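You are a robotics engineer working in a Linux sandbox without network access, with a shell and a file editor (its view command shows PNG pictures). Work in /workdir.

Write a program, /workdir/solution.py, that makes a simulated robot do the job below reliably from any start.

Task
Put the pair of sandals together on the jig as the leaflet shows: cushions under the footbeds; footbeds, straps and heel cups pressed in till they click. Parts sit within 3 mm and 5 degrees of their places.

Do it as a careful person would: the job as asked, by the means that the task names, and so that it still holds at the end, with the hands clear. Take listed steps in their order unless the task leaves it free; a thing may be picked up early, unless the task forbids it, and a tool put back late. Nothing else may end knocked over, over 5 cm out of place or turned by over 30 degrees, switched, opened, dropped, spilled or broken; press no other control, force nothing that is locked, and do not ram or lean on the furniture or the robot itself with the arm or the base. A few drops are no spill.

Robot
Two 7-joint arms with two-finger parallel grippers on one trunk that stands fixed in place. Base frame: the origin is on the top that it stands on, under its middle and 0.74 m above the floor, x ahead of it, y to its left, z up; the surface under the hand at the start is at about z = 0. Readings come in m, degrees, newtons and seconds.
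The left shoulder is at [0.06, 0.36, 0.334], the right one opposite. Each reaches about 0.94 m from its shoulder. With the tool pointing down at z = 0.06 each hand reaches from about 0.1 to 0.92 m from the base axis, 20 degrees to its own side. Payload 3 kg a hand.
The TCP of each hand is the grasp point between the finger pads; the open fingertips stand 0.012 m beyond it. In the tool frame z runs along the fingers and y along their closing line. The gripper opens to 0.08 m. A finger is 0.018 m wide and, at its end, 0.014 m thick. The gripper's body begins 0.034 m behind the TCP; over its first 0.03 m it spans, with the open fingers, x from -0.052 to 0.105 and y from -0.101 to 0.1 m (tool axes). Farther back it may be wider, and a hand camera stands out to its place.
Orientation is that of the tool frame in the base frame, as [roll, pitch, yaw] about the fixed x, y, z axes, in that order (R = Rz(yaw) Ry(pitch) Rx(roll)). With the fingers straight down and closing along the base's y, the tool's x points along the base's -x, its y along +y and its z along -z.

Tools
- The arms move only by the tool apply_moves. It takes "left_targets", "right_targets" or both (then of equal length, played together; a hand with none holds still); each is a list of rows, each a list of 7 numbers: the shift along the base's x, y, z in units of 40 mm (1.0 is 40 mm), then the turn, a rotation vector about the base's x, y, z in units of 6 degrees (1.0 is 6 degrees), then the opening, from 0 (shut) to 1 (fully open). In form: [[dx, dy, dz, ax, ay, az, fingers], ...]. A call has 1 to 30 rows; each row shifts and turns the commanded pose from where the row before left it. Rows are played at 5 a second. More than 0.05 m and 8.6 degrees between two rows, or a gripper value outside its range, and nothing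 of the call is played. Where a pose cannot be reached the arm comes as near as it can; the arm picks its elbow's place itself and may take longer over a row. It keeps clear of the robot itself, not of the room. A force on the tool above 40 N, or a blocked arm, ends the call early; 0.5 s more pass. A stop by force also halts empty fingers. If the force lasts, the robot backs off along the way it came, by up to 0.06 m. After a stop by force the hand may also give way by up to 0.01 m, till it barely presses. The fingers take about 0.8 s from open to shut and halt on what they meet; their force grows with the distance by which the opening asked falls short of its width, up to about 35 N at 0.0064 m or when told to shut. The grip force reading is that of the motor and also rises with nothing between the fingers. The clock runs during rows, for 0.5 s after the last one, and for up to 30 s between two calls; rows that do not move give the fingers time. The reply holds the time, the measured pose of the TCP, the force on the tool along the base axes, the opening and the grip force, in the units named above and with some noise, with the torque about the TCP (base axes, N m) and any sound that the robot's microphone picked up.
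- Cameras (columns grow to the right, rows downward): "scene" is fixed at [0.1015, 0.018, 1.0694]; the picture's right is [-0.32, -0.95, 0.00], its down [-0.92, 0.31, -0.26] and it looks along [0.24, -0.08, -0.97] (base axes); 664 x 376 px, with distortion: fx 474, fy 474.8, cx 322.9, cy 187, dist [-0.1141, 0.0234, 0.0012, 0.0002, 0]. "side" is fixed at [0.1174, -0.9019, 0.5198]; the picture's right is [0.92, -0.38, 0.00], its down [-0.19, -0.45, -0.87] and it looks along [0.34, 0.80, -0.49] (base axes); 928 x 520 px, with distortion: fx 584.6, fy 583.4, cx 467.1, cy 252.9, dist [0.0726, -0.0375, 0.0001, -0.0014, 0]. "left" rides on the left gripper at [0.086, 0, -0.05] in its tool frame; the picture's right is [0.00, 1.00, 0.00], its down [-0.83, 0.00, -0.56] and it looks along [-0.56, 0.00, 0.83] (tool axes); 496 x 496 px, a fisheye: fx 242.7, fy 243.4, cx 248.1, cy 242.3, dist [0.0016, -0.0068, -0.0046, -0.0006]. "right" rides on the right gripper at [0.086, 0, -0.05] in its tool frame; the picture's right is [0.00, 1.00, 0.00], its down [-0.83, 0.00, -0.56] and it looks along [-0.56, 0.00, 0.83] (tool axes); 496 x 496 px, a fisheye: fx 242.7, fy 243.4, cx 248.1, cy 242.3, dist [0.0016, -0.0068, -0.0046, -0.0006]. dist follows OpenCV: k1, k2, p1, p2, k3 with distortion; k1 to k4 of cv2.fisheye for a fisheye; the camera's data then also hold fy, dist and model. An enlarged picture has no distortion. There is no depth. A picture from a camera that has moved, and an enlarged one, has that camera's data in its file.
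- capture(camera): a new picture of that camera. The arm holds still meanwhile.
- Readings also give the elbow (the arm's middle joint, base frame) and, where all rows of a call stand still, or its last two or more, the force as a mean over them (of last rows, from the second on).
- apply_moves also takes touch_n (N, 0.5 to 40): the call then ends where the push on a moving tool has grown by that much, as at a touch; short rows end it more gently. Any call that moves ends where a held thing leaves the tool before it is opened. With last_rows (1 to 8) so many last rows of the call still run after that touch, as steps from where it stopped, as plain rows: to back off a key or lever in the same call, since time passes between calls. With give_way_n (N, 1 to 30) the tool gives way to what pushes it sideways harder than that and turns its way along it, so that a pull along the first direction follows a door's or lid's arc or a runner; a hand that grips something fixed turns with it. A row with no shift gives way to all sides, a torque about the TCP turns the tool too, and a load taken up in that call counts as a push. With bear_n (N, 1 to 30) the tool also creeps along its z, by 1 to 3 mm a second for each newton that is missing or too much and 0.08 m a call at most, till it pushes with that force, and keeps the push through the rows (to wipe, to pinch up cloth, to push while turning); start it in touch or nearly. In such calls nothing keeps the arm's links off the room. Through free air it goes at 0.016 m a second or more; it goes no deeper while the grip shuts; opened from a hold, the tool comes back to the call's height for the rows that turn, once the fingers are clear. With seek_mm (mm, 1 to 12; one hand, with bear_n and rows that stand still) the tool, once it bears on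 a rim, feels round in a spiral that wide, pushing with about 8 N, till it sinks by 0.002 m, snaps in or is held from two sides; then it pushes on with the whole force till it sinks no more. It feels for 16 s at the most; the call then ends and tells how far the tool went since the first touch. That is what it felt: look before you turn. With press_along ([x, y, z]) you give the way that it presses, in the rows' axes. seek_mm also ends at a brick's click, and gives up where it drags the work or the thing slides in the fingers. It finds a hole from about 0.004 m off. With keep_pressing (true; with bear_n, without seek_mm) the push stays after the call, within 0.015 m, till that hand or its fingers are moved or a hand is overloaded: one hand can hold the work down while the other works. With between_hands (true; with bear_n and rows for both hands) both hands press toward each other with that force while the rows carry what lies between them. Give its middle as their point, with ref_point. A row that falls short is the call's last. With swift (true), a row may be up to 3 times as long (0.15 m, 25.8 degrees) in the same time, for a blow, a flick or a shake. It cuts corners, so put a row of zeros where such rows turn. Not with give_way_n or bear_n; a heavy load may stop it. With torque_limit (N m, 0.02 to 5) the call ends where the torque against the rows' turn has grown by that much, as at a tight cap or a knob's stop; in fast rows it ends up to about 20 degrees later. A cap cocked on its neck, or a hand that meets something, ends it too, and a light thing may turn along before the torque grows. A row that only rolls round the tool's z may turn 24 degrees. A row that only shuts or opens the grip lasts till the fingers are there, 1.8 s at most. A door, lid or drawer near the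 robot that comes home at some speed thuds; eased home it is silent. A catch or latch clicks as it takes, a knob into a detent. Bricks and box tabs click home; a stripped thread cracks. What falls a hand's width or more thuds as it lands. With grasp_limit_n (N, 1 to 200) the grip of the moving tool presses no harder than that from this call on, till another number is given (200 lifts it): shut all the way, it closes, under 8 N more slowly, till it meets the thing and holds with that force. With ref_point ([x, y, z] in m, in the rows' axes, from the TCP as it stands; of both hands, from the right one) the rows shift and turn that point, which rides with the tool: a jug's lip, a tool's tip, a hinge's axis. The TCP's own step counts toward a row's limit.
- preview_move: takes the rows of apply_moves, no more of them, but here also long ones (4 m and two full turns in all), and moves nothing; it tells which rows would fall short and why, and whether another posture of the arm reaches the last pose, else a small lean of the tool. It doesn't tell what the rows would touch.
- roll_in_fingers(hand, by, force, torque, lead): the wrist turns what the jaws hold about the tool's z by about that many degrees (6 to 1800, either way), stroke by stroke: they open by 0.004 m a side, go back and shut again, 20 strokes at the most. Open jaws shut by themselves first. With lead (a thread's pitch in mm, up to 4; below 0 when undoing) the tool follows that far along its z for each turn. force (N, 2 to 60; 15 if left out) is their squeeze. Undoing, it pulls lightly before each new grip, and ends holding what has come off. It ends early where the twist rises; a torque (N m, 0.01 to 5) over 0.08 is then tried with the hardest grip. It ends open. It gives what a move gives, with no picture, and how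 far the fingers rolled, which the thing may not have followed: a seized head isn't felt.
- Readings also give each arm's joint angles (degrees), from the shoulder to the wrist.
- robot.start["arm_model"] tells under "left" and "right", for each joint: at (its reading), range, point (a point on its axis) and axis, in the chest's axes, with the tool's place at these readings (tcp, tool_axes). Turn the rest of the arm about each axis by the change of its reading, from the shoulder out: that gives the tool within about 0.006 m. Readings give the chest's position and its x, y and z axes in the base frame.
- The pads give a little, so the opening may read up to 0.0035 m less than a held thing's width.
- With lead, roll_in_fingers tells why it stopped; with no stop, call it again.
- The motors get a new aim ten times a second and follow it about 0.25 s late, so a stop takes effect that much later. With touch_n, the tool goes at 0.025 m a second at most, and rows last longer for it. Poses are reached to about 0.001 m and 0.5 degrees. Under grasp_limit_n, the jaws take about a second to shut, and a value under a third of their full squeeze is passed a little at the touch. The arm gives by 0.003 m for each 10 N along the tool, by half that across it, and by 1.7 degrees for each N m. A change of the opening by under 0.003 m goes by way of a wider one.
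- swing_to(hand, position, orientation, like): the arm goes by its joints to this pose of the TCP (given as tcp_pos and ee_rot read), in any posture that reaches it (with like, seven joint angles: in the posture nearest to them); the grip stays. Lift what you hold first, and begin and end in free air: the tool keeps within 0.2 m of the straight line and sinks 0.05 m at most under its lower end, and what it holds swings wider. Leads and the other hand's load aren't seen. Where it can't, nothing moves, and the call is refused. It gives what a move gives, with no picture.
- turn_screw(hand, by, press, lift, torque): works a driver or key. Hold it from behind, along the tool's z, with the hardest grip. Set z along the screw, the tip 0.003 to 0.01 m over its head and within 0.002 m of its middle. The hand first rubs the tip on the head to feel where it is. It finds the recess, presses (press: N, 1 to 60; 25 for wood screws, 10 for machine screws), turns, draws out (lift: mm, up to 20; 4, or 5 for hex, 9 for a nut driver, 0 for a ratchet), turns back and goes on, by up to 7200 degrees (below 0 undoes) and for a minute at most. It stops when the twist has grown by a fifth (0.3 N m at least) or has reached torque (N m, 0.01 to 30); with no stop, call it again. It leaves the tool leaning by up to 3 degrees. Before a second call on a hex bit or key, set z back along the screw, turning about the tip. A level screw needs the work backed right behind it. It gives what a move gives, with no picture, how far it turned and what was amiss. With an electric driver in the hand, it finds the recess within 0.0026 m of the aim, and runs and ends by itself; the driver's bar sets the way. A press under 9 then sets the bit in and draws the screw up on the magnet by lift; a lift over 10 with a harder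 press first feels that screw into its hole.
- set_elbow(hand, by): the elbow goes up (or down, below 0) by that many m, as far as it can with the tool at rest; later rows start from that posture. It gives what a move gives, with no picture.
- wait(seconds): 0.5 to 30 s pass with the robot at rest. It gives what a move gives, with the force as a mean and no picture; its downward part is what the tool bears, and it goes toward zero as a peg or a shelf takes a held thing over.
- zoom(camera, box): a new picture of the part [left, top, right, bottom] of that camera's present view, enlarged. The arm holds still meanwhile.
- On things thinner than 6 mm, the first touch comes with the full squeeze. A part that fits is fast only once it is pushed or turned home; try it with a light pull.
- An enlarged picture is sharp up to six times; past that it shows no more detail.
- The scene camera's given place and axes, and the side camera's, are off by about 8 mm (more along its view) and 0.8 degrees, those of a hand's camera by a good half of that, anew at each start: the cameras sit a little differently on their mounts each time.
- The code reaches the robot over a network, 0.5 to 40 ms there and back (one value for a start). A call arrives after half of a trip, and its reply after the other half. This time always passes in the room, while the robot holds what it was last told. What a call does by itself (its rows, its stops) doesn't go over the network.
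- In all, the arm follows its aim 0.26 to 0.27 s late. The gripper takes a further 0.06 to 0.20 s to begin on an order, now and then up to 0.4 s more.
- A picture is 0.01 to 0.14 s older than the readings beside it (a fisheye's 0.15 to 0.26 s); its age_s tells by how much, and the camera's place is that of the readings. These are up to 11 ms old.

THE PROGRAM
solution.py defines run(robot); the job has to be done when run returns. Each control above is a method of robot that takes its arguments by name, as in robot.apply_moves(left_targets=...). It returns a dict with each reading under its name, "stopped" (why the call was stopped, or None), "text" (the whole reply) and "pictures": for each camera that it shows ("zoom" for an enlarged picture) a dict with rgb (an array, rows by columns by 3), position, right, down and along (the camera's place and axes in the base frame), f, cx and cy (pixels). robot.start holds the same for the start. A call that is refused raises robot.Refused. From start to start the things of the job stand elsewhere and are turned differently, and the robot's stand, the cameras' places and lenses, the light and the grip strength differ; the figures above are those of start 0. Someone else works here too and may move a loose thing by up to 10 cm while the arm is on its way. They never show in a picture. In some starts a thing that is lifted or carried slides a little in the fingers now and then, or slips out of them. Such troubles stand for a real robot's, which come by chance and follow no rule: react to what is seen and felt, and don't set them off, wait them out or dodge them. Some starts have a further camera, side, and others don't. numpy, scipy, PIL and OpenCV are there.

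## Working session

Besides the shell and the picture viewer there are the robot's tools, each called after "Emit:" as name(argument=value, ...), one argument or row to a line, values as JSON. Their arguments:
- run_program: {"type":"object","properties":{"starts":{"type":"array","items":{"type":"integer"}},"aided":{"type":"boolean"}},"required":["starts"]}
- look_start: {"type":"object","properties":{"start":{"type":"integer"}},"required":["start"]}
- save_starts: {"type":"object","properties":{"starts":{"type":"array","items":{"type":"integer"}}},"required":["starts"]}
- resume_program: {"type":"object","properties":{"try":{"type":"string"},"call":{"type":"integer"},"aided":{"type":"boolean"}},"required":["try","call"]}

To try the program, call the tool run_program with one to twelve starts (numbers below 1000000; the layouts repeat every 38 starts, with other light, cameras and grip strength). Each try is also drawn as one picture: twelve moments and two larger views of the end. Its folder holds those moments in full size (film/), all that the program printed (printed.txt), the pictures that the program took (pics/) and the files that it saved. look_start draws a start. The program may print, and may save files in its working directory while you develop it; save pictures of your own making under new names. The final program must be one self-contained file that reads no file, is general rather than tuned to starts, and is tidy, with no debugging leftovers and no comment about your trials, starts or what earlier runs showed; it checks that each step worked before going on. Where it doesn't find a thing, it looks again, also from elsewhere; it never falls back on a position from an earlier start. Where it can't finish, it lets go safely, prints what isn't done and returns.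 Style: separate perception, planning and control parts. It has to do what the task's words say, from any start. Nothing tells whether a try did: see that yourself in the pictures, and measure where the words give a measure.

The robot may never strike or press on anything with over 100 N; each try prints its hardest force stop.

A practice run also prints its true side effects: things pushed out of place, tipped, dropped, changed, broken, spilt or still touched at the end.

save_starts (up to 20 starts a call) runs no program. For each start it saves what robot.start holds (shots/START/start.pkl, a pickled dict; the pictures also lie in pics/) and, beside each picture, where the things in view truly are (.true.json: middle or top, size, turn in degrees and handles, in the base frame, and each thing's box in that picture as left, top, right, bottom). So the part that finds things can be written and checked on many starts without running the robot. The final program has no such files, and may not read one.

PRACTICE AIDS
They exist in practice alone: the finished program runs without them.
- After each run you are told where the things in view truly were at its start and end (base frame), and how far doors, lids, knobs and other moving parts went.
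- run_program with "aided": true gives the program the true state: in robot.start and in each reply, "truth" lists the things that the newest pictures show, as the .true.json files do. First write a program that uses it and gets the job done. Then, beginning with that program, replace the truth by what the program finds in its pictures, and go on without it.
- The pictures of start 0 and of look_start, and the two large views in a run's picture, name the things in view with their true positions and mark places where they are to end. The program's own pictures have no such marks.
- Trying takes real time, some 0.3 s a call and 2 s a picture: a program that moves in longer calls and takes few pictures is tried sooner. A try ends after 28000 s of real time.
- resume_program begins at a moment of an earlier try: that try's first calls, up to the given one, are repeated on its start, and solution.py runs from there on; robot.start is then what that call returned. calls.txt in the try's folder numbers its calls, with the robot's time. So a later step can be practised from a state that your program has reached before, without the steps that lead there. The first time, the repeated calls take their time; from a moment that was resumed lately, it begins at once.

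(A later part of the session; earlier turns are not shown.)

```bash
cd /workdir/dev/src; cat 40_kin.py
```

```text
# ======================================================================================================================
# Planning
# ======================================================================================================================


class Terrain:
    """A height map of all that a hand has to keep clear of."""
    CELL = 2 * MM
    CORNER = np.array([-0.3, -1.15])
    SIZE = np.array([650, 1150])

    def __init__(self, points):
        self.height = np.zeros(self.SIZE, np.float32)
        np.maximum.at(self.height, self.cells(points), points[:, 2])
        self._grown = {}

    @classmethod
    def cells(cls, points):
        index = np.clip(((points[..., :2] - cls.CORNER) / cls.CELL).astype(int), 0, cls.SIZE - 1)
        return index[..., 0], index[..., 1]

    def grown(self, margin):
        if margin not in self._grown:
            cells = round(margin / self.CELL)
            square = round(0.45 * cells)
            height = cv2.dilate(self.height, np.ones((2 * square + 1,) * 2, np.uint8))
            cross = cv2.getStructuringElement(cv2.MORPH_CROSS, (3, 3))
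            self._grown[margin] = cv2.dilate(height, cross, iterations=cells - square)
        return self._grown[margin]

    def headroom(self, points, margin):
        """How far each point is above the highest thing within a margin around it."""
        return points[..., 2] - self.grown(margin)[self.cells(points)]


class Chain:
    """The kinematics of one arm, and balls that cover its links."""
    UPPER, BEND, FORE, WRIST, HAND = 0.316, 0.0825, 0.384, 0.088, 0.207
    LINKS = ((2, (0, 0, 0)), (1, (0, 0, 0)), (2, (0, 0, UPPER)), (1, (BEND, 0, 0)), (2, (-BEND, 0, FORE)),
             (1, (0, 0, 0)), (2, (-WRIST, 0, HAND)))
    # Each ball: the joint that carries it, its place in that joint's frame and its radius, in mm.
    BALLS = np.array([
        (1, 0, 77, 0, 65), (1, 0, -77, 0, 65), (1, 0, 0, 0, 62), (1, 0, 0, 110, 60), (1, 0, 0, 210, 60),
        (3, 0, 50, 0, 62), (3, 0, -50, 0, 62), (3, -82, 0, 90, 60), (3, -82, 0, 180, 58),
        (4, 0, 75, -100, 35), (4, 0, -75, -100, 35), (4, 0, 75, 0, 52), (4, 0, -75, 0, 52), (5, 0, 0, 0, 50),
        (6, 0, 0, -240, 52), (6, 0, 0, -185, 46), (6, 0, 0, -130, 46), (6, 0, -62, -128, 27),
        (6, 0, 66, -70, 40), (6, 0, -66, -70, 40), (6, -12, 0, -68, 42), (6, 88, 0, -65, 24),
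        (6, 0, 35, -15, 14), (6, 0, -35, -15, 14)])
    RADII = BALLS[:, 4] * MM
    SHOULDER, BEYOND_SHOULDER, BEYOND_ELBOW = slice(0, 3), slice(5, 17), slice(9, None)
    COLUMN = MM * np.array([(0, 0, -90, 57), (0, 0, -150, 57)])
    # The robot keeps its arms out of upright cylinders around their feet.
    FOOT_RADIUS, FOOT_HEIGHT = 0.1, 0.164

    def __init__(self, model, chest):
        self.shoulder = np.add(model["point"][0], chest)
        sense = np.sign(model["axis"][0][2])
        self.signs = np.array([sense, 1, sense, 1, sense, 1, sense])
        self.limits = np.sort(np.radians(model["range"]) * self.signs[:, None], axis=1)
        self.column = self.COLUMN + np.append(self.shoulder, 0)
        self.foot = self.shoulder[:2] + MM * np.array([(1, -7 * np.sign(self.shoulder[1])), (-80, 0)])

    def joints(self, postures):
        """The places and the axes of all joints' frames; the last one is the tool's."""
        postures = np.atleast_2d(postures)
        places, axes = [], []
        place, rotation = np.tile(self.shoulder, (len(postures), 1)), np.eye(3)
        for (axis, offset), angle in zip(self.LINKS, postures.T):
            place, rotation = place + rotation @ np.array(offset, float), rotation @ turn(axis, angle)
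            places.append(place)
            axes.append(rotation)
        return np.stack(places, 1), np.stack(axes, 1)

    def tool(self, posture):
        places, axes = self.joints(posture)
        return frame(places[0, -1], axes[0, -1])

    def balls(self, postures):
        places, axes = self.joints(postures)
        joint = self.BALLS[:, 0]
        return places[:, joint] + np.einsum("nkij,kj->nki", axes[:, joint], self.BALLS[:, 1:4] * MM)

    def postures(self, tool):
        """All postures that give a tool pose, in closed form for each of many angles of the last joint."""
        q7 = np.arange(*self.limits[6], 3 * DEG)
        hand = tool[:3, :3] @ turn(2, -q7)
        wrist = carry(tool, (0, 0, -self.HAND)) + self.WRIST * hand[:, :, 0]
        back = np.einsum("nji,nj->ni", hand, self.shoulder - wrist)
        upper, fore = np.hypot(self.BEND, self.UPPER), np.hypot(self.BEND, self.FORE)
        found = []
        with np.errstate(invalid="ignore", divide="ignore"):
            q4 = (np.arctan(self.BEND / self.UPPER) + np.arctan(self.BEND / self.FORE)
                  + np.arccos((dot(back, back) - upper ** 2 - fore ** 2) / (2 * upper * fore)))
            folded = -(np.array([-self.BEND, 0, self.FORE]) + turn(1, -q4) @ np.array([self.BEND, 0, self.UPPER]))
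            for wrist_side, shoulder_side in product((1, -1), repeat=2):
                q6 = (wrist_side * np.arccos(folded[:, 2] / np.hypot(back[:, 0], back[:, 2]))
                      - np.arctan2(back[:, 0], back[:, 2]))
                rolled = np.einsum("nij,nj->ni", turn(1, q6), back)
                q5 = np.arctan2(0, folded[:, 0]) - np.arctan2(rolled[:, 1], rolled[:, 0])
                arm = hand @ turn(1, -q6) @ turn(2, -q5) @ turn(1, -q4)
                q1 = np.arctan2(shoulder_side * arm[:, 1, 2], shoulder_side * arm[:, 0, 2])
                q2 = shoulder_side * np.arccos(arm[:, 2, 2].clip(-1, 1))
                q3 = np.arctan2(shoulder_side * arm[:, 2, 1], -shoulder_side * arm[:, 2, 0])
                q5, q6 = (np.array([q5, q6]) + np.pi) % (2 * np.pi) - np.pi
                found.append(np.c_[q1, q2, q3, q4, q5, q6, q7])
            found = np.concatenate(found)
            return found[(self.slack(found) > 2 * DEG).all(1)]

    def slack(self, postures):
        """How far each joint is from the nearer of its ends."""
        return np.minimum(postures - self.limits[:, 0], self.limits[:, 1] - postures)


def gap(centres, radii, other_centres, other_radii):
    """The least distance between two sets of balls, for each of many arrangements."""
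    apart = length(centres[..., :, None, :] - other_centres[..., None, :, :])
    return (apart - radii[:, None] - other_radii).min((-1, -2))


def travel(a, b):
    """A measure of the time that it takes to go between postures."""
    change = np.abs(a - b)
    return change.max(-1) + 0.2 * change.sum(-1)


class Pilot:
    """Finds postures and ways for one arm, clear of the terrain, the camera's pole and both arms."""
    POLE = np.array([(0, 0, height, 0.045) for height in np.arange(0.03, 1.1, 0.06)])
    HAND_SKIN = np.concatenate([box_skin(*box, 0.02) for box in np.unique(
        np.concatenate([hand_boxes(share * WIDEST) for share in (0, 0.5, 1)]), axis=0)])

    def __init__(self, chain, terrain, other_chain, other_posture):
        self.chain, self.terrain = chain, terrain
        other_arm = np.c_[other_chain.balls(other_posture)[0], Chain.RADII + 0.05]
        other_arm[Chain.SHOULDER, 3] -= 0.035
        self.fixtures = np.concatenate([self.POLE, other_chain.column, other_arm])
        self.feet = np.concatenate([chain.foot, other_chain.foot])

    def foot_gap(self, points):
        """How far points are outside the space around the arms' feet."""
        beside = np.min([length(points[..., :2] - axis) for axis in self.feet], axis=0)
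        return np.maximum(beside - Chain.FOOT_RADIUS, points[..., 2] - Chain.FOOT_HEIGHT)

    def body_gap(self, postures, margin=0.006):
        """The least distance from the robot's own body and from the terrain."""
        balls, radii, column = self.chain.balls(postures), Chain.RADII, self.chain.column
        near, far, links = Chain.SHOULDER, Chain.BEYOND_ELBOW, Chain.BEYOND_SHOULDER
        return np.min([gap(balls[:, far], radii[far], balls[:, near], radii[near]) - 0.01,
                       (self.foot_gap(balls[:, links]) - radii[links]).min(1) + 0.01,
                       gap(balls[:, far], radii[far], column[:, :3], column[:, 3]),
                       gap(balls[:, 5:], radii[5:], self.fixtures[:, :3], self.fixtures[:, 3]),
                       (self.terrain.headroom(balls[:, links], 0.054 + 2 * margin) - radii[links]).min(1) + 0.01], axis=0)

    def rated_postures(self, tool):
        """The usable postures for a tool pose, and how awkward each is."""
        postures = self.chain.postures(tool)
        if not len(postures):
            return postures, np.zeros(0)
        elbow = self.chain.joints(postures)[0][:, 3, 2]
        cost = ((4 / (self.chain.slack(postures) / DEG + 1)).sum(1) + 5 * (elbow.max() - elbow)
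                + np.abs(postures) @ (0, 0, 0.12, 0, 0.3, 0, 0) + 3 * (postures[:, 5] < 0))
        best = np.argsort(cost)[:90]
        room = self.body_gap(postures[best])
        usable = room > 0.012
        return postures[best][usable], cost[best][usable] + 2 * np.clip(1 - room[usable] / 0.05, 0, 1) ** 2

    def entry(self, low, high):
        """The postures at the high pose from which the tool can go straight to the low one, with their costs."""
        shift, _ = difference(low, high)
        steps = max(1, round(length(shift) / 0.04))
        postures, cost = self.rated_postures(low)
        for step in range(1, steps + 1):
            if not len(postures):
                break
            above, above_cost = self.rated_postures(frame(shift * step / steps) @ low)
            jump = (np.abs(above[:, None] - postures) * (0.4, 1, 0.4, 1, 1, 1, 1)).max(-1)
            cost = np.where(jump < 22 * DEG, np.maximum(above_cost[:, None], cost), np.inf).min(1) + 0.05 * above_cost
            postures, cost = above[np.isfinite(cost)], cost[np.isfinite(cost)]
        return postures, cost

    def spare_room(self, postures, skin, margin):
        """For each posture, by how much the hand and the arm have more room than they need."""
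        places, axes = self.chain.joints(postures)
        points = skin @ axes[:, -1].transpose(0, 2, 1) + places[:, -1:]
        return np.c_[self.terrain.headroom(points, margin).min(1) - margin, self.body_gap(postures, margin) - 0.008,
                     self.foot_gap(points[:, :len(self.HAND_SKIN)]).min(1)]

    def leg_is_clear(self, start, end, skin, margin, cramped=False):
        """Whether a swing is safe; a cramped one may start with too little room as long as it loses no more."""
        postures = np.linspace(start, end, int(np.abs(end - start) @ (22, 26, 14, 20, 8, 10, 4)) + 3)
        tcp = self.chain.joints(postures)[0][:, -1]
        straight = np.linspace(tcp[0], tcp[-1], len(tcp))
        if length(tcp - straight).max() > 0.15 or tcp[:, 2].min() < straight[:, 2].min() - 0.035:
            return False
        room = self.spare_room(postures, skin, margin)
        return (room[1:] > cramped * np.minimum(np.maximum.accumulate(room)[:-1] - 2 * MM, 0)).all()

    def waypoints(self, start, end, random):
        """Postures through which a way may lead: above both ends, between them and scattered around."""
        found = []
        for posture in (start, end):
            tool = self.chain.tool(posture)
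            outward = unit((tool[:3, 3] - self.chain.shoulder) * (1, 1, 0))
            for up, out in ((0.03, 0), (0.06, 0), (0.12, 0), (0.02, 0.06), (0.06, -0.08)):
                options = self.chain.postures(frame(out * outward) @ raised(tool, up))
                if len(options):
                    found.append(options[travel(options, posture).argmin()])
        lift = DEG * np.array([0, -10, 0, -14, 0, 0, 0])
        found += [start + share * (end - start) + up * lift for share in (0.25, 0.5, 0.75) for up in (0, 0.5, 1, 2)]
        found += [start + random.random() * (end - start) + random.uniform(0, 3) * lift + random.normal(0, 0.3, 7)
                  for _ in range(30)]
        return np.clip(found, self.chain.limits[:, 0] + 5 * DEG, self.chain.limits[:, 1] - 5 * DEG)

    def way(self, start, end, load, random, direct=True):
        """The postures to swing through, with the points of a load given in the tool frame; None if there is no way."""
        skin = np.concatenate([self.HAND_SKIN, load])
        if direct and self.leg_is_clear(start, end, skin, 0.018):
            return [end]
        for margin, cramped in ((0.018, False), (0.012, False), (0.006, False), (0.006, True)):
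            nodes = self.waypoints(start, end, random)
            nodes = np.vstack([start, end, nodes[self.spare_room(nodes, skin, margin).min(1) > 0]])
            tcp = self.chain.joints(nodes)[0][:, -1]
            costs = travel(nodes[:, None], nodes) + (8 if len(load) else 1) * length(tcp[:, None] - tcp) + 0.4
            costs[0, 1] *= direct
            checked = set()
            while len(checked) < 250:
                before = dijkstra(costs, indices=0, return_predecessors=True)[1]
                if before[1] < 0:
                    break
                route = [1]
                while route[0]:
                    route.insert(0, before[route[0]])
                legs = list(zip(route, route[1:]))
                for a, b in set(legs) - checked:
                    checked.add((a, b))
                    costs[a, b] *= self.leg_is_clear(nodes[a], nodes[b], skin, margin, cramped)
                if all(costs[leg] for leg in legs):
                    return list(nodes[route[1:]])
        return None
```

```bash
cd /workdir/dev/src; cat 45_plan.py
```

```text
PARKED = DEG * np.array([0, -25, 0, 100, 0, 105, 0])
# A stop of the hand: the tool's pose, how far the fingers may open there, how far above it the swings begin and end,
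# the postures for that upper pose with their costs, and a cost for how cramped and how hidden it is.
Stop = namedtuple("Stop", "tool opening lift postures costs cost")
# A transfer of a part, held by one of its holds, from where it lies to a goal pose.
Transfer = namedtuple("Transfer", "cost hand part hold pick goal")
# A pose in which a part is let go over the origin, and the one in which it then comes to rest.
Landing = namedtuple("Landing", "cost pose rest")
# The same at a place of the table, with the hand's stop there.
Berth = namedtuple("Berth", "cost stop pose rest")


def other_hand(hand):
    return HANDS[hand == HANDS[0]]


def cheapest(options):
    return min(filter(None, options), key=lambda option: option.cost, default=None)


def history(part, transfers):
    """Those of some transfers that were tried with a part, or with one of its kind where it lies now."""
    return [old for old in transfers if old.part is part
            or old.part.kind is part.kind and length(old.pick.tool[:3, 3] - part.middle) < part.kind.shape.radius + 0.02]


def repetition(transfer, failed):
    """A cost for taking or putting a part as in transfers that failed."""
    def alike(a, b):
        return length(difference(a, b)[1]) < 0.2

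    return sum(3 * (old.hand == transfer.hand and alike(old.pick.tool, transfer.pick.tool))
               + 2 * alike(old.goal, transfer.goal) + (old.hold.point is transfer.hold.point) for old in history(transfer.part, failed))


def joined(cost, hand, part, hold, pick, place, goal, failed):
    """The transfer between two stops, with those postures favoured at the first from which the second is near."""
    costs = pick.costs + (place.costs + 0.5 * travel(pick.postures[:, None], place.postures)).min(1)
    transfer = Transfer(cost + pick.cost + place.cost, hand, part, hold, pick._replace(costs=costs), goal)
    return transfer._replace(cost=transfer.cost + costs.min() + repetition(transfer, failed))


def in_fingers(tool, part, hold):
    """A part's pose in the tool frame once the fingers have closed on it, which centres it and squares it up."""
    pose = inverse(tool) @ part.pose
    point, axis = carry(pose, np.multiply(hold.point, MM)), pose[:3, :3] @ hold.axis
    squaring = unit(np.cross(axis, Y)) * np.arctan(length(np.cross(axis, Y)) / (axis[1] + 1e-12))
    return nudge([*point * (1, 0, 1), *squaring]) @ frame(-point) @ pose


def askew(part, hold, shares):
    """Grasps in which the fingers come in askew or off centre, so that they shift the part as they close.

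    Each row of shares, from -1 to 1, tells how far a grasp departs from the hold in each way. Gives their costs,
    by how much they miss what the pads can do, their closing lines, the openings that they need and the tool's poses.
    """
    is_round = part.kind.turns == ROUND
    limits = (58 * DEG, 25 * DEG * (not is_round), min(20 * DEG, 5 / hold.width), 35 - hold.width / 2,
              hold.width / 3 * is_round, (14 - hold.rise) / 2, np.pi)
    tilt, skew, roll, sweep, ahead, rise, side = (limits * shares).T
    rise, gape = rise + (14 + hold.rise) / 2, np.abs([sweep, skew, roll]).T @ (2, 18, 22)
    axes = turn(2, side) @ hold.axis if is_round else np.outer(np.where(side > 0, 1, -1), hold.axis)
    axis = axes @ part.pose[:3, :3].T
    down = unit(axis * axis[:, 2:] - Z)
    level = np.stack([np.cross(axis, down), axis, down], -1) @ turn(2, skew) @ turn(0, roll)
    tools = np.tile(frame(carry(part.pose, np.multiply(hold.point, MM))), (len(shares), 1, 1))
    tools[:, :3, 3] += MM * dot(level, np.c_[ahead, sweep, -rise][:, None])
    tools[:, :3, :3] = level @ turn(1, tilt)
    misses = [rise * np.cos(tilt) - ahead * np.sin(tilt) - 11.6 - 0.25 * np.abs(ahead),
              np.abs(rise * np.sin(tilt) + ahead * np.cos(tilt)) - 9, hold.width + gape - 73, 20 * (np.abs(axis[:, 2]) - 0.7)]
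    costs = hold.cost + np.abs([skew, roll, sweep, ahead, rise]).T @ (5, 8, 0.1, 0.5, 0.3)
    return costs, np.clip(misses, 0, None).sum(0), axes, (hold.width + gape) * MM, tools


def overhangs(part, tool, opening, leeway):
    """Whether a hand that rises from a pose would catch on a part."""
    skin = carry(inverse(tool), part.skin[::2])
    boxes = hand_boxes(opening + leeway)
    boxes[:len(PALM_BOXES), 1, 2] += 2.5 * MM - leeway
    return any(np.less(*crossing(skin, skin - 0.2 * tool[2, :3], *box)).any() for box in boxes[::-1])


def landings(kind, in_hand):
    """Ways to let go of a held part on the table, so that it lies in one of its rests or tips into it from a lean."""
    for index, rest in enumerate(rests(kind)):
        axis = unit(np.cross(Z, rest[:3, :3] @ in_hand[2, :3]))
        rotations = Rotation.from_rotvec(np.outer(np.arange(100) * DEG, axis)).as_matrix() @ rest[:3, :3]
        heights = ((kind.shape.centroid - kind.shape.edges[:, 0]) @ rotations[:, 2].T).max(0)
        crest = np.argmax(np.append(heights, 0) < np.maximum.accumulate(np.append(heights, 0)) - 0.05 * MM)
        for degrees in range(int(0.55 * crest) + 1):
            pose = resting(kind, rotations[degrees])
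            tool = pose @ inverse(in_hand)
            fall = max(0, 4 * MM - carry(tool, PALM_SKIN)[:, 2].min(), 1.5 * MM - carry(tool, Pilot.HAND_SKIN)[:, 2].min())
            if fall < (2 if kind.undersides else 5) * MM and lean(tool) > np.pi - Planner.STEEPEST:
                yield Landing(20 * bool(index) + 6 * degrees / crest + 2 * (1 + tool[2, 2]), raised(pose, fall), rest)
                break


class Planner:
    """Plans where a hand takes, puts and looks at things, with the other arm parked and some things left out."""
    TILTS = DEG * np.array([0, 14, -14, 23, -23, 28, -28, 32, -32, 40, -40, 48, -48, 53, -53, 58, -58])
    SPARES = ((14 * MM, 0), (10 * MM, 0.3), (7 * MM, 1.5))
    STEEPEST = 66 * DEG
    PALM_CORNERS, FINGER_CORNERS = (np.concatenate([box_skin(*box, 0.045) for box in boxes])
                                    for boxes in (PALM_BOXES, FINGER_BOXES))

    def __init__(self, chains, scene, *left_out):
        self.chains, self.scene, self.things = chains, scene, scene.others(*left_out)
        self.terrain = Terrain(scene.points(*left_out))
        self.pilots = {hand: Pilot(chains[hand], self.terrain, chains[other_hand(hand)], PARKED) for hand in HANDS}
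        self.foot_gap, self._entries = self.pilots[HANDS[0]].foot_gap, {}

    def room(self, tool, part, hold, leeway=0):
        """The opening with which the hand fits around a part, and a cost for how tight it is; None if it doesn't fit."""
        palm, width = carry(tool, PALM_SKIN), hold.width * MM
        if lean(tool) < np.pi - self.STEEPEST or self.terrain.headroom(palm, 4 * MM).min() < 2.5 * MM - leeway:
            return None
        foot_gap = self.foot_gap(carry(tool, Pilot.HAND_SKIN)).min()
        for spare, cost in self.SPARES if foot_gap > MM - 3 * leeway else ():
            opening = min(width + hold.gape * MM + spare, WIDEST)
            fingers = carry(tool, np.concatenate([*map(finger_skin, np.linspace(width + 5 * MM, opening, 3))]))
            if self.terrain.headroom(fingers, 2 * MM).min() > MM - leeway and not overhangs(part, tool, opening, leeway):
                tight = [self.terrain.headroom(palm, margin * MM).min() < 4 * MM for margin in (8, 12, 18)]
                return opening, cost + 0.5 * sum(tight) + 4 * max(0, 1 - foot_gap / (8 * MM))
        return None

    def stop(self, hand, tool, part, hold, leeway=0):
        """How a hand gets to a pose at which it holds a part; None where it can't."""
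        room = self.room(tool, part, hold, leeway)
        if room is None:
            return None
        skin, hand_skin = part.sparse_skin, carry(tool, Pilot.HAND_SKIN)
        depth = max(skin[:, 2].max() - hand_skin[:, 2].min(), -self.terrain.headroom(np.r_[skin, hand_skin], 18 * MM).min())
        lift = np.clip(depth + 26 * MM, 0.05, 0.14)
        key = (hand, *np.round(tool[:3, 3] / 0.004), *np.round(tool[:3, :2].ravel(), 1))
        if key not in self._entries:
            self._entries[key] = self.pilots[hand].entry(tool, raised(tool, lift))
        postures, costs = self._entries[key]
        if not len(postures):
            return None
        hidden = 1 - in_sight(skin + 15 * MM * Z, carry(tool, CAMERA_MOUNT[:3, 3]) + 15 * MM * Z, self.things).mean()
        return Stop(tool, room[0], lift, postures, costs, room[1] + 2 * hidden)

    def grasps(self, part, holds):
        """Ways to take a part, the easiest first: a cost, the hold and the tool poses that fit, from the deepest on."""
        count = max(2, part.kind.turns)
        options = [(hold.cost + 4.5 * abs(tilt), hold, tilt) for hold in holds for tilt in self.TILTS]
        for cost, hold, tilt in sorted(options, key=lambda option: option[0]):
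            point = carry(part.pose, np.multiply(hold.point, MM))
            rises = MM * np.arange(hold.rise, min(11.6 / np.cos(tilt), 9 / abs(np.sin(tilt) + 1e-9)), 0.7)
            axes = turn(2, 2 * np.pi * np.arange(count) / count) @ hold.axis if count == ROUND else [hold.axis, -hold.axis]
            for axis in axes @ part.pose[:3, :3].T:
                if abs(axis[2]) < 0.7:
                    down = unit(axis * axis[2] - Z)
                    rotation = np.transpose([np.cross(axis, down), axis, down]) @ turn(1, tilt)
                    tools = [frame(point - rise * down, rotation) for rise in rises]
                    yield cost + 2 * abs(axis[2]), hold, filter(partial(self.room, part=part, hold=hold), tools)

    def awkward_grasps(self, part):
        """Grasps for a part in a tight corner, found by varying its holds at random till the hand has room."""
        random, found = np.random.default_rng(0), []
        for hold in part.kind.holds:
            shares, least = random.uniform(-1, 1, (1200 // len(part.kind.holds), 7)), np.inf
            for spread in np.geomspace(0.5, 0.02, 100):
                trials = np.clip(shares + random.normal(0, spread, shares.shape) * (random.random(shares.shape) < 0.5), -1, 1)
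                rating = self.rate_askew(*askew(part, hold, trials))
                shares, least = np.where((rating < least)[:, None], trials, shares), np.minimum(rating, least)
            for cost, off_pad, axis, opening, tool in zip(*askew(part, hold, shares)):
                varied = hold._replace(axis=axis, gape=opening / MM - hold.width)
                if not off_pad and (room := self.room(tool, part, varied)):
                    found.append((cost + room[1] + 3 * (1 + tool[2, 2]), varied, [tool]))
        return sorted(found, key=lambda grasp: grasp[0])[:200]

    def rate_askew(self, costs, off_pad, _, openings, tools):
        """A cost for each of many grasps, made up mostly of by how much the hand lacks room."""
        finger = self.FINGER_CORNERS + Y * (openings[:, None, None] + 8 * MM) / 2
        for points, margin in ((self.PALM_CORNERS, 6 * MM), (np.hstack([finger, finger * (1, -1, 1)]), 2 * MM)):
            points = points @ tools[:, :3, :3].transpose(0, 2, 1) + tools[:, None, :3, 3]
            gaps = np.array([self.terrain.headroom(points, margin) - 0.55 * margin, self.foot_gap(points) - 1.5 * MM]) / MM
            costs = costs + (4 * (-gaps.min(2)).clip(0) + 0.3 * (4 - gaps.min(2)).clip(0)).sum(0) + (gaps < 0).sum((0, 2))
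        return costs + 10 * off_pad

    def to_seat(self, part, seat, failed):
        """The easiest transfer of a part to its seat, unlike those that failed; None if there is none."""
        best, kind = None, part.kind
        goals = [Thing(kind, pose) for pose in twins(kind, raised(seat, kind.drop * MM))]
        moves = [goal.pose @ inverse(part.pose) for goal in goals]
        for cost, hold, tools in self.grasps(part, [hold for hold in kind.holds if hold.cost < FLIMSY]):
            if best and cost + 1.5 > best.cost:
                continue
            tool = next((tool for tool in tools if any(self.room(move @ tool, goal, hold) for move, goal in zip(moves, goals))), None)
            for hand in HANDS if tool is not None else ():
                pick = self.stop(hand, tool, part, hold)
                if pick is None or (best and cost + pick.cost + pick.costs.min() + 1 > best.cost):
                    continue
                for move, goal in zip(moves, goals):
                    if place := self.stop(hand, move @ tool, goal, hold):
                        slant = 3 * (1 + place.tool[2, 2])
                        best = cheapest([best, joined(cost + slant, hand, part, hold, pick, place, goal.pose, failed)])
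        return best

    def relay(self, part, failed):
        """The easiest transfer of a part to a free place elsewhere, upright if that can be; None if there is none."""
        return (self.relay_by(self.grasps(part, part.kind.holds), part, failed) if len(history(part, failed)) % 4 < 3 else None
                ) or self.relay_by(self.awkward_grasps(part), part, failed)

    def relay_by(self, grasps, part, failed):
        options = []
        for cost, hold, tools in grasps:
            for tool in islice(tools, 1):
                if landing := cheapest(landings(part.kind, in_fingers(tool, part, hold))):
                    options.append((cost + landing.cost, hold, tool))
        best, spots = None, [spot for spot in self.free_spots if length(spot - part.middle) > 0.13]
        for (cost, hold, tool), hand in product(sorted(options, key=lambda option: option[0]), HANDS):
            if best and cost + 1.5 > best.cost:
                break
            pick = self.stop(hand, tool, part, hold)
            if pick and (berth := self.berth(hand, part.kind, hold, in_fingers(tool, part, hold), spots, pick.postures)):
                best = cheapest([best, joined(cost, hand, part, hold, pick, berth.stop, berth.pose, failed)])
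        return best

    @cached_property
    def bare(self):
        return cKDTree(self.scene.bare)

    @cached_property
    def free_spots(self):
        """Some spots of bare table, those first that are well clear of all else, near the jig and in easy reach."""
        jig = self.scene.all_of(JIG)[0].middle
        spots = lattice(np.arange(0.16, 0.62, 0.02), jig[1] + np.arange(-0.5, 0.5, 0.02), [0])
        spots = spots[(self.bare.query(spots)[0] < 5 * MM) & (self.terrain.headroom(spots, 0.03) == 0)]
        strain = np.min([np.abs(length((spots - chain.shoulder)[:, :2]) - 0.48) + 0.3 * length(jig - chain.shoulder)
                         for chain in self.chains.values()], axis=0)
        crowd = sum(np.sqrt(-self.terrain.headroom(spots, margin).clip(-0.3)) for margin in (0.06, 0.09, 0.12, 0.18))
        return spread_out(spots[np.argsort(strain + 0.3 * length(spots - jig) + 0.5 * crowd)], 0.05, 20)

    def berth(self, hand, kind, hold, in_hand, spots, postures):
        """How a hand, coming from some postures, can let go of a part at the first of some spots that will do, or None."""
        for landing, spot in product(sorted(landings(kind, in_hand), key=lambda option: option.cost), spots):
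            options = []
            for place in [frame(spot, rotation) for rotation in turn(2, np.arange(12) * 30 * DEG)]:
                pose, rest = place @ landing.pose, place @ landing.rest
                shadow = Thing(kind, rest).sparse_skin * (1, 1, 0)
                bare = self.bare.query(shadow + 15 * MM * unit(shadow - spot))[0] < 8 * MM
                if bare.mean() > 0.95 and self.terrain.headroom(shadow, 18 * MM).min() == 0:
                    if stop := self.stop(hand, pose @ inverse(in_hand), Thing(kind, pose), hold):
                        costs = stop.costs + 0.5 * travel(postures[:, None], stop.postures)
                        options.append(Berth(stop.cost + costs.min(), stop, pose, rest))
            if options:
                return cheapest(options)
        return None

    def clearance(self, part, failed):
        """A relay of a loose neighbour that keeps the hands from a part; None if that wouldn't help."""
        def distance(other):
            return cKDTree(other.sparse_skin).query(part.middle)[0]

        neighbours = sorted((other for other in self.scene.loose(*KINDS) if other is not part), key=distance)[:4]
        for count in range(1, len(neighbours) + 1):
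            if Planner(self.chains, self.scene, part, *neighbours[:count]).relay(part, ()):
                relays = (Planner(self.chains, self.scene, other).relay(other, failed) for other in neighbours[count - 1::-1])
                return next(filter(None, relays), None)
        return None

    def outlook(self, hand, point, distance, earlier=()):
        """Postures, with their costs, from which a hand's camera sees a point, unlike the earlier tool poses."""
        def traits(tool):
            lens = carry(tool, CAMERA_MOUNT[:3, 3])
            return np.r_[tool[:3, 0], 2 * unit(point - lens) @ tool[:3, :3], 2 * unit(point - lens)]

        options, pilot, known = [], self.pilots[hand], [traits(tool) for tool in earlier]
        for bearing, slant, yaw, pitch in DEG * lattice(range(0, 360, 45), (10, 25, 38), range(0, 360, 45), (0, 25)):
            sight, rotation = turn(2, bearing) @ turn(1, slant) @ Z, turn(2, yaw) @ DOWN @ turn(1, pitch)
            tool = frame(point + distance * sight - rotation @ CAMERA_MOUNT[:3, 3], rotation)
            aside, below, _ = -sight @ rotation @ CAMERA_MOUNT[:3, :3]
            if np.hypot(aside, below + 0.2) < 0.36:
                novelty = min((length(traits(tool) - other) for other in known), default=0)
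                options.append((abs(slant - 25 * DEG) + 0.3 * pitch - novelty, tool, sight))
        found = []
        for cost, tool, sight in sorted(options, key=lambda option: option[0]):
            ray = point + np.linspace(0.1, distance, 12)[:, None] * sight
            if min(self.terrain.headroom(carry(tool, Pilot.HAND_SKIN), 0.03).min() - 0.03,
                   self.terrain.headroom(ray, 18 * MM).min()) > 0:
                postures, costs = pilot.rated_postures(tool)
                if len(postures) and pilot.foot_gap(ray * (1, 1, 0)).min() > -0.04:
                    found.append((postures, costs + 3 * cost))
            if len(found) == 6:
                break
        return tuple(map(np.concatenate, zip(*found))) or (np.zeros((0, 7)), np.zeros(0))

    def station(self, hand, y):
        """Postures, with their costs, from which a hand's camera looks down on a strip of the table."""
        rotation = turn(2, -np.sign(self.pilots[hand].chain.shoulder[1]) * 90 * DEG) @ DOWN @ turn(1, 20 * DEG)
        return self.pilots[hand].rated_postures(frame((0.42, y, 0.5) - rotation @ CAMERA_MOUNT[:3, 3], rotation))
```

```bash
cd /workdir/dev/src; cat 60_control.py 70_scout.py
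```

```text
# ======================================================================================================================
# Control
# ======================================================================================================================


class Setback(Exception):
    """A step didn't go as planned."""


class Body:
    """The robot, its latest readings, the sounds that it has heard and whether it has felt a held thing go."""

    def __init__(self, robot):
        self.robot, self.readings, self.sounds = robot, robot.start, []
        self.rested, self.let_slip = True, False

    def ask(self, control, **arguments):
        try:
            reply = getattr(self.robot, control)(**arguments)
        except self.robot.Refused as refusal:
            raise Setback(f"the robot refused a call ({refusal})") from refusal
        self.sounds += [line for line in reply["text"].splitlines() if line.startswith("heard")]
        return reply

    def call(self, control, **arguments):
        """Runs a control that gives readings, and tells why it was stopped, if it was."""
        self.readings = self.ask(control, **arguments)
        self.rested = control == "wait"
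        self.let_slip |= "left the tool" in (self.readings["stopped"] or "")
        return self.readings["stopped"]

    def rest(self):
        """Lets the arms come to rest, so that a picture, which is a little older than the readings, agrees with them."""
        if not self.rested:
            self.call("wait", seconds=0.5)

    def heard(self, sound):
        return sum(line.count(sound) for line in self.sounds)


class Arm:
    """One arm with its gripper and its camera."""
    ROW_SHIFT, ROW_TURN = 40 * MM, 6 * DEG

    def __init__(self, body, hand):
        start = body.robot.start
        self.body, self.hand, self.eye = body, hand, Eye()
        self.chain = Chain(start["arm_model"][hand], start["chest position"])
        self.finder = View(start["pictures"][hand], self.eye, self.tool, self.opening)
        self.fingers = 1.0

    def reading(self, name):
        return self.body.readings[f"{self.hand}_{name}"]

    @property
    def tool(self):
        return frame(self.reading("tcp_pos"), Rotation.from_euler("xyz", self.reading("ee_rot"), degrees=True).as_matrix())

    @property
    def posture(self):
        return np.radians(self.reading("joint angles")) * self.chain.signs

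    @property
    def opening(self):
        return self.reading("opening")

    @property
    def touches(self):
        return length(self.reading("wrist_force")) > 4.5

    def rows(self, shift=np.zeros(3), spin=np.zeros(3), count=1):
        return [[*(shift / count / self.ROW_SHIFT).tolist(), *(spin / count / self.ROW_TURN).tolist(), self.fingers]] * count

    def play(self, rows, **options):
        return self.body.call("apply_moves", **{f"{self.hand}_targets": rows}, **options)

    def move(self, target, step=25 * MM, **options):
        """Goes straight to a pose, by so much a row."""
        shift, spin = difference(self.tool, target)
        count = int(max(length(shift) / step, length(spin) / self.ROW_TURN)) + 1
        return self.play(self.rows(shift, spin, min(count, 30)), **options)

    def plunge(self, entry, depth, force):
        """Goes to a pose in one row, which strays the least, and then slowly further down till it touches."""
        rows = self.rows(*difference(self.tool, entry)) + self.rows(-depth * Z, count=1 + int(depth / (1.5 * MM)))
        return self.play(rows, touch_n=force)

    def settle(self, target, tolerance):
        """Corrects what a move has left over, till the tool is within a tolerance of a pose or touches something."""
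        for done in range(7):
            shift, spin = difference(self.tool, target)
            if self.touches or (length(shift * (1, 1, 0.4)) < tolerance and length(spin) < 0.5 * DEG):
                return
            if done > 2 and length(shift) > 4 * MM:
                raise Setback("the arm falls short of a pose")
            self.move(target, 12 * MM)

    def swing(self, posture, halvings=3):
        """Goes to a posture by the joints; where the robot refuses that, in halves."""
        tool = self.chain.tool(posture)
        angles = Rotation.from_matrix(tool[:3, :3]).as_euler("xyz", degrees=True)
        try:
            return self.body.call("swing_to", hand=self.hand, position=tool[:3, 3].tolist(), orientation=angles.tolist(),
                                  like=np.degrees(posture * self.chain.signs).tolist())
        except Setback:
            if not halvings:
                raise
        return self.swing((self.posture + posture) / 2, halvings - 1) or self.swing(posture, halvings - 1)

    def grip(self, opening):
        if abs(opening / WIDEST - self.fingers) > 0.01:
            self.fingers = float(np.clip(opening / WIDEST, 0, 1))
            self.play(self.rows())

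    def bear_down(self, force, rows, **options):
        return self.play(self.rows(count=rows), bear_n=force, press_along=[0, 0, -1], **options)

    def shows(self, points):
        self.finder.tool, self.finder.opening = self.tool, self.opening
        return self.finder.shows(points)

    def view(self, thing=None, margin=10 * MM):
        """A new picture, enlarged on a thing and a margin around it if one is given."""
        self.body.rest()
        box = np.r_[0, 0, self.finder.size]
        if thing is not None and self.shows(thing.sparse_skin).any():
            points = thing.sparse_skin[self.shows(thing.sparse_skin)]
            pixels = self.finder.project(np.concatenate([points + margin * way for way in (X, -X, Y, -Y, Z, -Z)]))
            box = np.r_[np.maximum(pixels.min(0) - 6, 0), np.minimum(pixels.max(0) + 6, self.finder.size)]
        if length(box[2:] - box[:2]) > 400:
            picture = self.body.ask("capture", camera=self.hand)["pictures"][self.hand]
        else:
            picture = self.body.ask("zoom", camera=self.hand, box=box.astype(int).tolist())["pictures"]["zoom"]
        return View(picture, self.eye, self.tool, self.opening)


# What a hand holds: the part, the hold that it has on it, and the part's pose in the tool frame.
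Load = namedtuple("Load", "part hold pose")


class Mover:
    """Moves one arm at a time along planned ways, with the other one parked, and keeps track of what it holds."""

    def __init__(self, robot, scene):
        self.body, self.scene = Body(robot), scene
        self.arms = {hand: Arm(self.body, hand) for hand in HANDS}
        self.chains = {hand: arm.chain for hand, arm in self.arms.items()}
        self.arm, self.load, self.random = self.arms[HANDS[0]], None, np.random.default_rng(0)

    def planner(self, *left_out):
        return Planner(self.chains, self.scene, *left_out)

    def take_turn(self, hand):
        if hand != self.arm.hand:
            self.park()
            self.arm = self.arms[hand]

    def park(self):
        if travel(self.arm.posture, PARKED) > 0.3:
            self.go(PARKED[None], np.zeros(1))

    def go(self, postures, costs):
        """Swings to the best of some postures that there is a way to."""
        arm, other = self.arm, self.arms[other_hand(self.arm.hand)]
        held = [self.load.part] if self.load else []
        pilot = Pilot(arm.chain, Terrain(self.scene.points(*held)), other.chain, other.posture)
        skin = carry(self.load.pose, held[0].kind.shape.sparse_skin) if held else np.zeros((0, 3))
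        costs, direct = costs + 0.25 * travel(postures, arm.posture), True
        for _ in range(4 if len(postures) else 0):
            end = postures[costs.argmin()]
            way = pilot.way(arm.posture, end, skin, self.random, direct)
            try:
                stopped = next(filter(None, map(arm.swing, way or ())), None)
            except Setback:
                way, stopped, direct = None, None, False
            self.check_load()
            if stopped:
                raise Setback(f"a swing ended early ({stopped})")
            if way:
                return
            costs = costs + 0.7 * (travel(postures, end) < 1)
        if len(postures) and arm.tool[2, 3] < 0.2:
            outward = unit((arm.tool[:3, 3] - min(arm.chain.shoulder, other.chain.shoulder,
                                                  key=lambda shoulder: length(arm.tool[:3, 3] - shoulder))) * (1, 1, 0))
            arm.move(frame(0.005 * outward + 0.05 * Z) @ arm.tool, touch_n=5)
        raise Setback("there is no way to a pose")

    @contextmanager
    def descent(self):
        """Whatever happens within, the hand goes straight up again to the height that it has now."""
        height = self.arm.tool[2, 3]
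        try:
            yield
        finally:
            if self.arm.tool[2, 3] < height - 3 * MM:
                self.arm.move(raised(self.arm.tool, height - self.arm.tool[2, 3]))
        self.check_load()

    def check_load(self):
        """Brings the held part's pose up to date, and notices if it has left the fingers."""
        if self.load:
            part, hold, pose = self.load
            part.pose = self.arm.tool @ pose
            if self.arm.opening < 0.5 * hold.width * MM - 2.5 * MM or self.body.let_slip:
                self.lose_load()

    def lose_load(self):
        part, self.load = self.load.part, None
        self.scene.lose(part)
        raise Setback(f"the {part.kind.name} slipped out of the fingers")


# ======================================================================================================================
# The job
# ======================================================================================================================


def merit(match):
    """How convincing a match is, or nothing where it doesn't show the part."""
    return match.edges + 0.5 * match.colour if match.edges > 0.5 and match.colour > 0.55 and match.sight > 0.4 else 0


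class Scout:
    """Takes the cameras around and keeps the scene up to date with what they show."""
    STRIPS = (-0.2, -0.4, 0.0, -0.6, 0.2, -0.8, 0.4, -1.0, 0.6, 0.8, 1.0)
    AROUND_JIG = 0.55

    def __init__(self, mover, scene):
        self.mover, self.scene = mover, scene
        self.outlooks = []

    def go_to_strip(self, y):
        hand = "left" if y > 0.05 else "right"
        self.mover.take_turn(hand)
        self.mover.arm.grip(WIDEST)
        self.mover.go(*self.mover.planner().station(hand, y))
        return np.array([0.36, y, 0]), (0.8, 0.28)

    def go_to_outlook(self, point, distance, hands=HANDS):
        """Brings a camera to bear on a point, from another side than the last times."""
        planner = self.mover.planner()
        for hand in sorted(hands, key=lambda name: name != self.mover.arm.hand):
            postures, costs = planner.outlook(hand, point, distance, self.outlooks[-4:])
            if len(postures):
                self.mover.take_turn(hand)
                self.mover.arm.grip(WIDEST)
                self.mover.go(postures, costs)
                self.outlooks.append(self.mover.arm.tool)
                return
        raise Setback("no camera can be brought to a place")

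    def strips(self):
        """The strips of the table that are worth a look: all of them till the jig is found, then those around it."""
        for jig in self.scene.all_of(JIG):
            return sorted(y for y in self.STRIPS if abs(y - jig.middle[1]) < self.AROUND_JIG)
        return self.STRIPS

    def get_bearings(self):
        """Finds the jig, learns how the cameras sit, maps all that stands around and finds the parts."""
        taken, self.scene.obstacles = {}, back_wall(self.scene.obstacles)
        while ahead := [y for y in self.strips() if y not in taken]:
            area, arm = self.go_to_strip(ahead[0]), self.mover.arm
            views = taken[ahead[0]] = [arm.view()]
            arm.eye.cast = colour_cast([first for first, *_ in taken.values() if first.eye is arm.eye])
            for shift in ((-0.04, 0, 0), (0.04, -0.04 * np.sign(ahead[0] - arm.chain.shoulder[1]), 0)):
                if self.scene.lacking(JIG):
                    self.discover(views[-1], [JIG], *area, loose=play(8, 8, 8, 0, 0, 8))
                arm.move(frame(shift) @ arm.tool)
                views.append(arm.view())
        if self.scene.lacking(JIG):
            raise Setback("the jig wasn't found")
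        self.map_obstacles(taken.values())
        for hand in HANDS:
            self.calibrate(hand)
        self.map_obstacles(taken.values())
        self.survey(KINDS)

    def map_obstacles(self, groups):
        points = standing(np.concatenate([relief(views) for views in groups]))
        for chain in self.mover.chains.values():
            points = points[(length((points - chain.shoulder)[:, :2]) > 0.12) | (points[:, 2] < 0.06)]
        self.scene.obstacles = np.concatenate([points, back_wall(points)])
        self.scene.bare = np.concatenate([bare_table(views[0], points) for views in groups])
        for thing in self.scene.things:
            self.account_for(thing)

    def account_for(self, thing):
        """Takes a thing's own points out of the obstacles."""
        scene, skin = self.scene, thing.skin
        near = cKDTree(skin[:, :2]).query(scene.obstacles[:, :2], distance_upper_bound=16 * MM)[0] < np.inf
        scene.obstacles = scene.obstacles[~near | (scene.obstacles[:, 2] > skin[:, 2].max() + 0.04)]
        scene.bare = np.concatenate([scene.bare, thinned(skin * (1, 1, 0), 4 * MM)])

    def calibrate(self, hand):
        """Learns how a camera sits on its hand, from pictures of the jig from several sides."""
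        jig, arm, views = self.scene.all_of(JIG)[0], self.mover.arms[hand], []
        for distance in (0.3, 0.27, 0.36, 0.27, 0.3, 0.33, 0.24, 0.38, 0.3, 0.25):
            with suppress(Setback):
                self.go_to_outlook(jig.middle, distance, [hand])
                views.append(arm.view(jig))
                if not arm.eye.cast.any():
                    arm.eye.cast = colour_cast([arm.view()])
            if len(views) >= 5:
                arm.eye.correction = np.eye(4)
                match = align(views, jig, [], play(10, 10, 0.3, 0, 0, 3), 14 * MM, mount_play=play(6, 6, 6, 0.7, 0.7, 0.7))
                if match.edges > 0.28:
                    jig.pose = match.pose
                    return
        raise Setback("the jig's pictures don't agree with each other")

    def survey(self, kinds):
        """Looks for parts all around the jig, and from lower down and other sides if some are still missing."""
        for y in self.strips():
            with suppress(Setback):
                area = self.go_to_strip(y)
                self.discover(self.mover.arm.view(), kinds, *area)
        for y, x in product(self.strips(), (0.12, 0.4, 0.62)):
            missing = [kind for kind in kinds if self.scene.lacking(kind)]
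            if missing:
                with suppress(Setback):
                    self.search_near(np.array([x, y, 0]), missing)

    def discover(self, view, kinds, middle, size, loose=play(5, 5, 0.5, 0, 0, 8)):
        """Searches an area of a picture for things that rest on the table, and checks each in an enlarged picture."""
        for kind in kinds:
            tried = []
            for score, pose in Search(view, kind, middle, size).proposals(rests(kind)):
                guess = Thing(kind, pose)
                if score < 0.55 or len(tried) == 3 or any(length(guess.middle - place) < 0.03 for place in tried):
                    continue
                if self.stands_apart(guess):
                    tried.append(guess.middle)
                    self.examine(guess, loose)

    def stands_apart(self, thing):
        core = carry(thing.pose, thing.kind.shape.core)
        return (Terrain(self.scene.skins()).headroom(core, 2 * MM) < np.minimum(core[:, 2], -MM)).mean() < 0.2

    def examine(self, guess, loose):
        view = self.mover.arm.view(guess, 20 * MM)
        rivals = next((pair.values() for pair in (SOLES, FOOTBEDS) if guess.kind in pair.values()), [guess.kind])
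        found = [Thing(kind, match.pose, merit(match) - 0.05 * (lean(match.pose) > 0.5)) for kind in rivals
                 for match in Search(view, kind, guess.middle).matches(self.scene.things, loose) if merit(match)]
        best = max(filter(self.stands_apart, found), key=lambda thing: thing.merit, default=None)
        if best:
            best.pose[2, 3] *= best.kind is not JIG
            self.admit(best)

    def admit(self, thing):
        self.scene.add(thing)
        if thing in self.scene.things:
            self.account_for(thing)

    def search_near(self, point, kinds):
        """Looks around a point for missing parts, however they lie and on whatever."""
        self.go_to_outlook(point, 0.3)
        view, finds = self.mover.arm.view(), []
        self.glance(view, point)
        for kind in kinds:
            for place in strays(view, kind, self.scene, point):
                stances = attitudes(kind, place[2])
                closer = self.mover.arm.view(Thing(kind, frame(place * (1, 1, 0)) @ stances[0]), kind.shape.radius)
                search = Search(closer, kind, place, [min(0.08, 2 * kind.shape.radius)] * 2)
                finds += [Thing(kind, pose, score) for score, pose in search.proposals(stances, 1) if score > 0.5]
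        for guess in sorted(finds, key=lambda thing: -thing.merit)[:len(kinds) + 1]:
            if self.scene.lacking(guess.kind):
                self.study(guess)

    def study(self, guess):
        """Looks at what may be a part from three sides, and takes it in if it is one."""
        kind, views = guess.kind, []
        for _ in range(3):
            self.go_to_outlook(guess.middle, 0.18 + kind.shape.radius)
            views.append(self.mover.arm.view(guess, 30 * MM))
        matches = [match for match in free_matches(views, kind, guess.middle, self.scene.things)
                   if merit(match) and self.is_possible(Thing(kind, match.pose))]
        if matches:
            best = max(matches, key=lambda match: merit(match) + 0.02 * match.pose[2, 2])
            if kind.turns == ROUND and best.pose[2, 2] < 0:
                best = best._replace(pose=best.pose @ frame(2 * kind.shape.middle, DOWN))
            for rest in rests(kind):
                tipped = np.cross(best.pose[:3, :3] @ rest[2, :3], Z)
                if best.pose[2, :3] @ rest[2, :3] > np.cos(6 * DEG):
                    middle = frame(carry(best.pose, kind.shape.middle))
                    level = Thing(kind, middle @ nudge([0, 0, 0, *tipped]) @ inverse(middle) @ best.pose)
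                    match = align(views, level, self.scene.things, play(2, 2, 2, 0, 0, 3), 2 * MM)
                    best = match if match.edges > best.edges - 0.03 else best
            self.admit(Thing(kind, best.pose, merit(best)))

    def is_possible(self, part):
        """Whether a part could lie so: on something, and neither in the table nor in a known thing."""
        core = carry(part.pose, part.kind.shape.core)
        within = np.any([thing.kind.shape.contains(carry(inverse(thing.pose), core)) for thing in self.scene.things], axis=0)
        hovering = Terrain(self.scene.points()).headroom(part.skin, 12 * MM).min()
        return within.mean() < 0.3 and part.skin[:, 2].min() > -4 * MM and hovering < 25 * MM

    def track(self, thing, loose=play(4, 4, 0.5, 0, 0, 6), reach=5 * MM):
        """Measures a thing anew in an enlarged picture; tells whether it was seen there."""
        match = align([self.mover.arm.view(thing)], thing, self.scene.others(thing), loose, reach)
        if match.edges < 0.42:
            return False
        self.scene.move(thing, match.pose)
        return True

    def glance(self, view, point):
        """Checks that the loose parts near a point still lie where they did, and looks for those that don't."""
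        for part in self.scene.loose(*KINDS):
            if length(part.middle - point) < 0.25:
                match = align([view], part, self.scene.others(part), play(3, 3, 0, 0, 0, 4), 3 * MM)
                if match.sight > 0.6 and match.edges < 0.35 and not self.track(part):
                    self.scene.lose(part)
                    self.discover(view, [part.kind], part.middle, (0.28, 0.28))

    def find_lost(self):
        """Searches around the places where parts were lost, from one side after the other."""
        for part in self.scene.lost[:]:
            self.scene.lost.remove(part)
            for _ in range(3):
                if self.scene.lacking(part.kind):
                    with suppress(Setback):
                        self.search_near(part.middle * (1, 1, 0), [part.kind])

    def measure_load(self):
        """Measures how the held part sits in the fingers, nearly as before unless it has clearly slid or swung.

        Tells whether it could be made out.
        """
        mover = self.mover
        mover.body.rest()
        mover.check_load()
        part, hold, _ = mover.load
        view, others = mover.arm.view(part), self.scene.others(part)
        pivot = frame(carry(part.pose, np.multiply(hold.point, MM)), view.tool[:3, :3])
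        match = align([view], part, others, play(0.4, 0.3, 0.4, 0.4, 1.5, 1), MM, pivot)
        for down, swing, reach in [(0, 0, 3), (0, 0, 8), (5, 0, 3), *product((0, 5), range(-48, 49, 6), [5])]:
            if match.edges < 0.6 or reach != 5:
                start = raised(pivot @ frame(rotation=turn(1, swing * DEG)) @ inverse(pivot) @ part.pose, -down * MM)
                slid = align([view], Thing(part.kind, start), others, play(3, 0.5, 3, 1, 7, 2), reach * MM, pivot)
                if slid.edges > match.edges + 0.07 and slid.sight > match.sight / 2:
                    match = slid
        if match.edges > 0.42:
            part.pose = match.pose
            mover.load = mover.load._replace(pose=inverse(view.tool) @ match.pose)
        elif mover.arm.opening < 1.5 * MM:
            mover.lose_load()
        return match.edges > 0.42

    def sits(self, part, views):
        """Whether pictures show a part flat in the seat where it is believed to be, rather than cocked on a rim."""
        seat, others, shape = part.pose, self.scene.others(part), part.kind.shape
        best = align(views, part, others, play(0.7, 0.7, 0.3, 0.3, 0.3, 0.5), 1.5 * MM)
        cocked = frame((4 * MM, 0, 5 * MM), turn(1, -part.kind.lead * MM / (1.7 * shape.radius)))
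        rivals = [seat @ frame(rotation=way) @ cocked @ frame(rotation=way.T) for way in turn(2, np.arange(8) * 45 * DEG)]
        matches = [align(views, Thing(part.kind, pose), others, play(2, 2, 1, 3, 3, 2), 3 * MM) for pose in rivals]
        best = max([best, *matches], key=lambda match: match.edges + 0.15 * (match is best))
        if best.edges < 0.42:
            self.scene.lose(part)
        part.pose = best.pose
        return best.edges >= 0.42 and is_at(part, seat)
```

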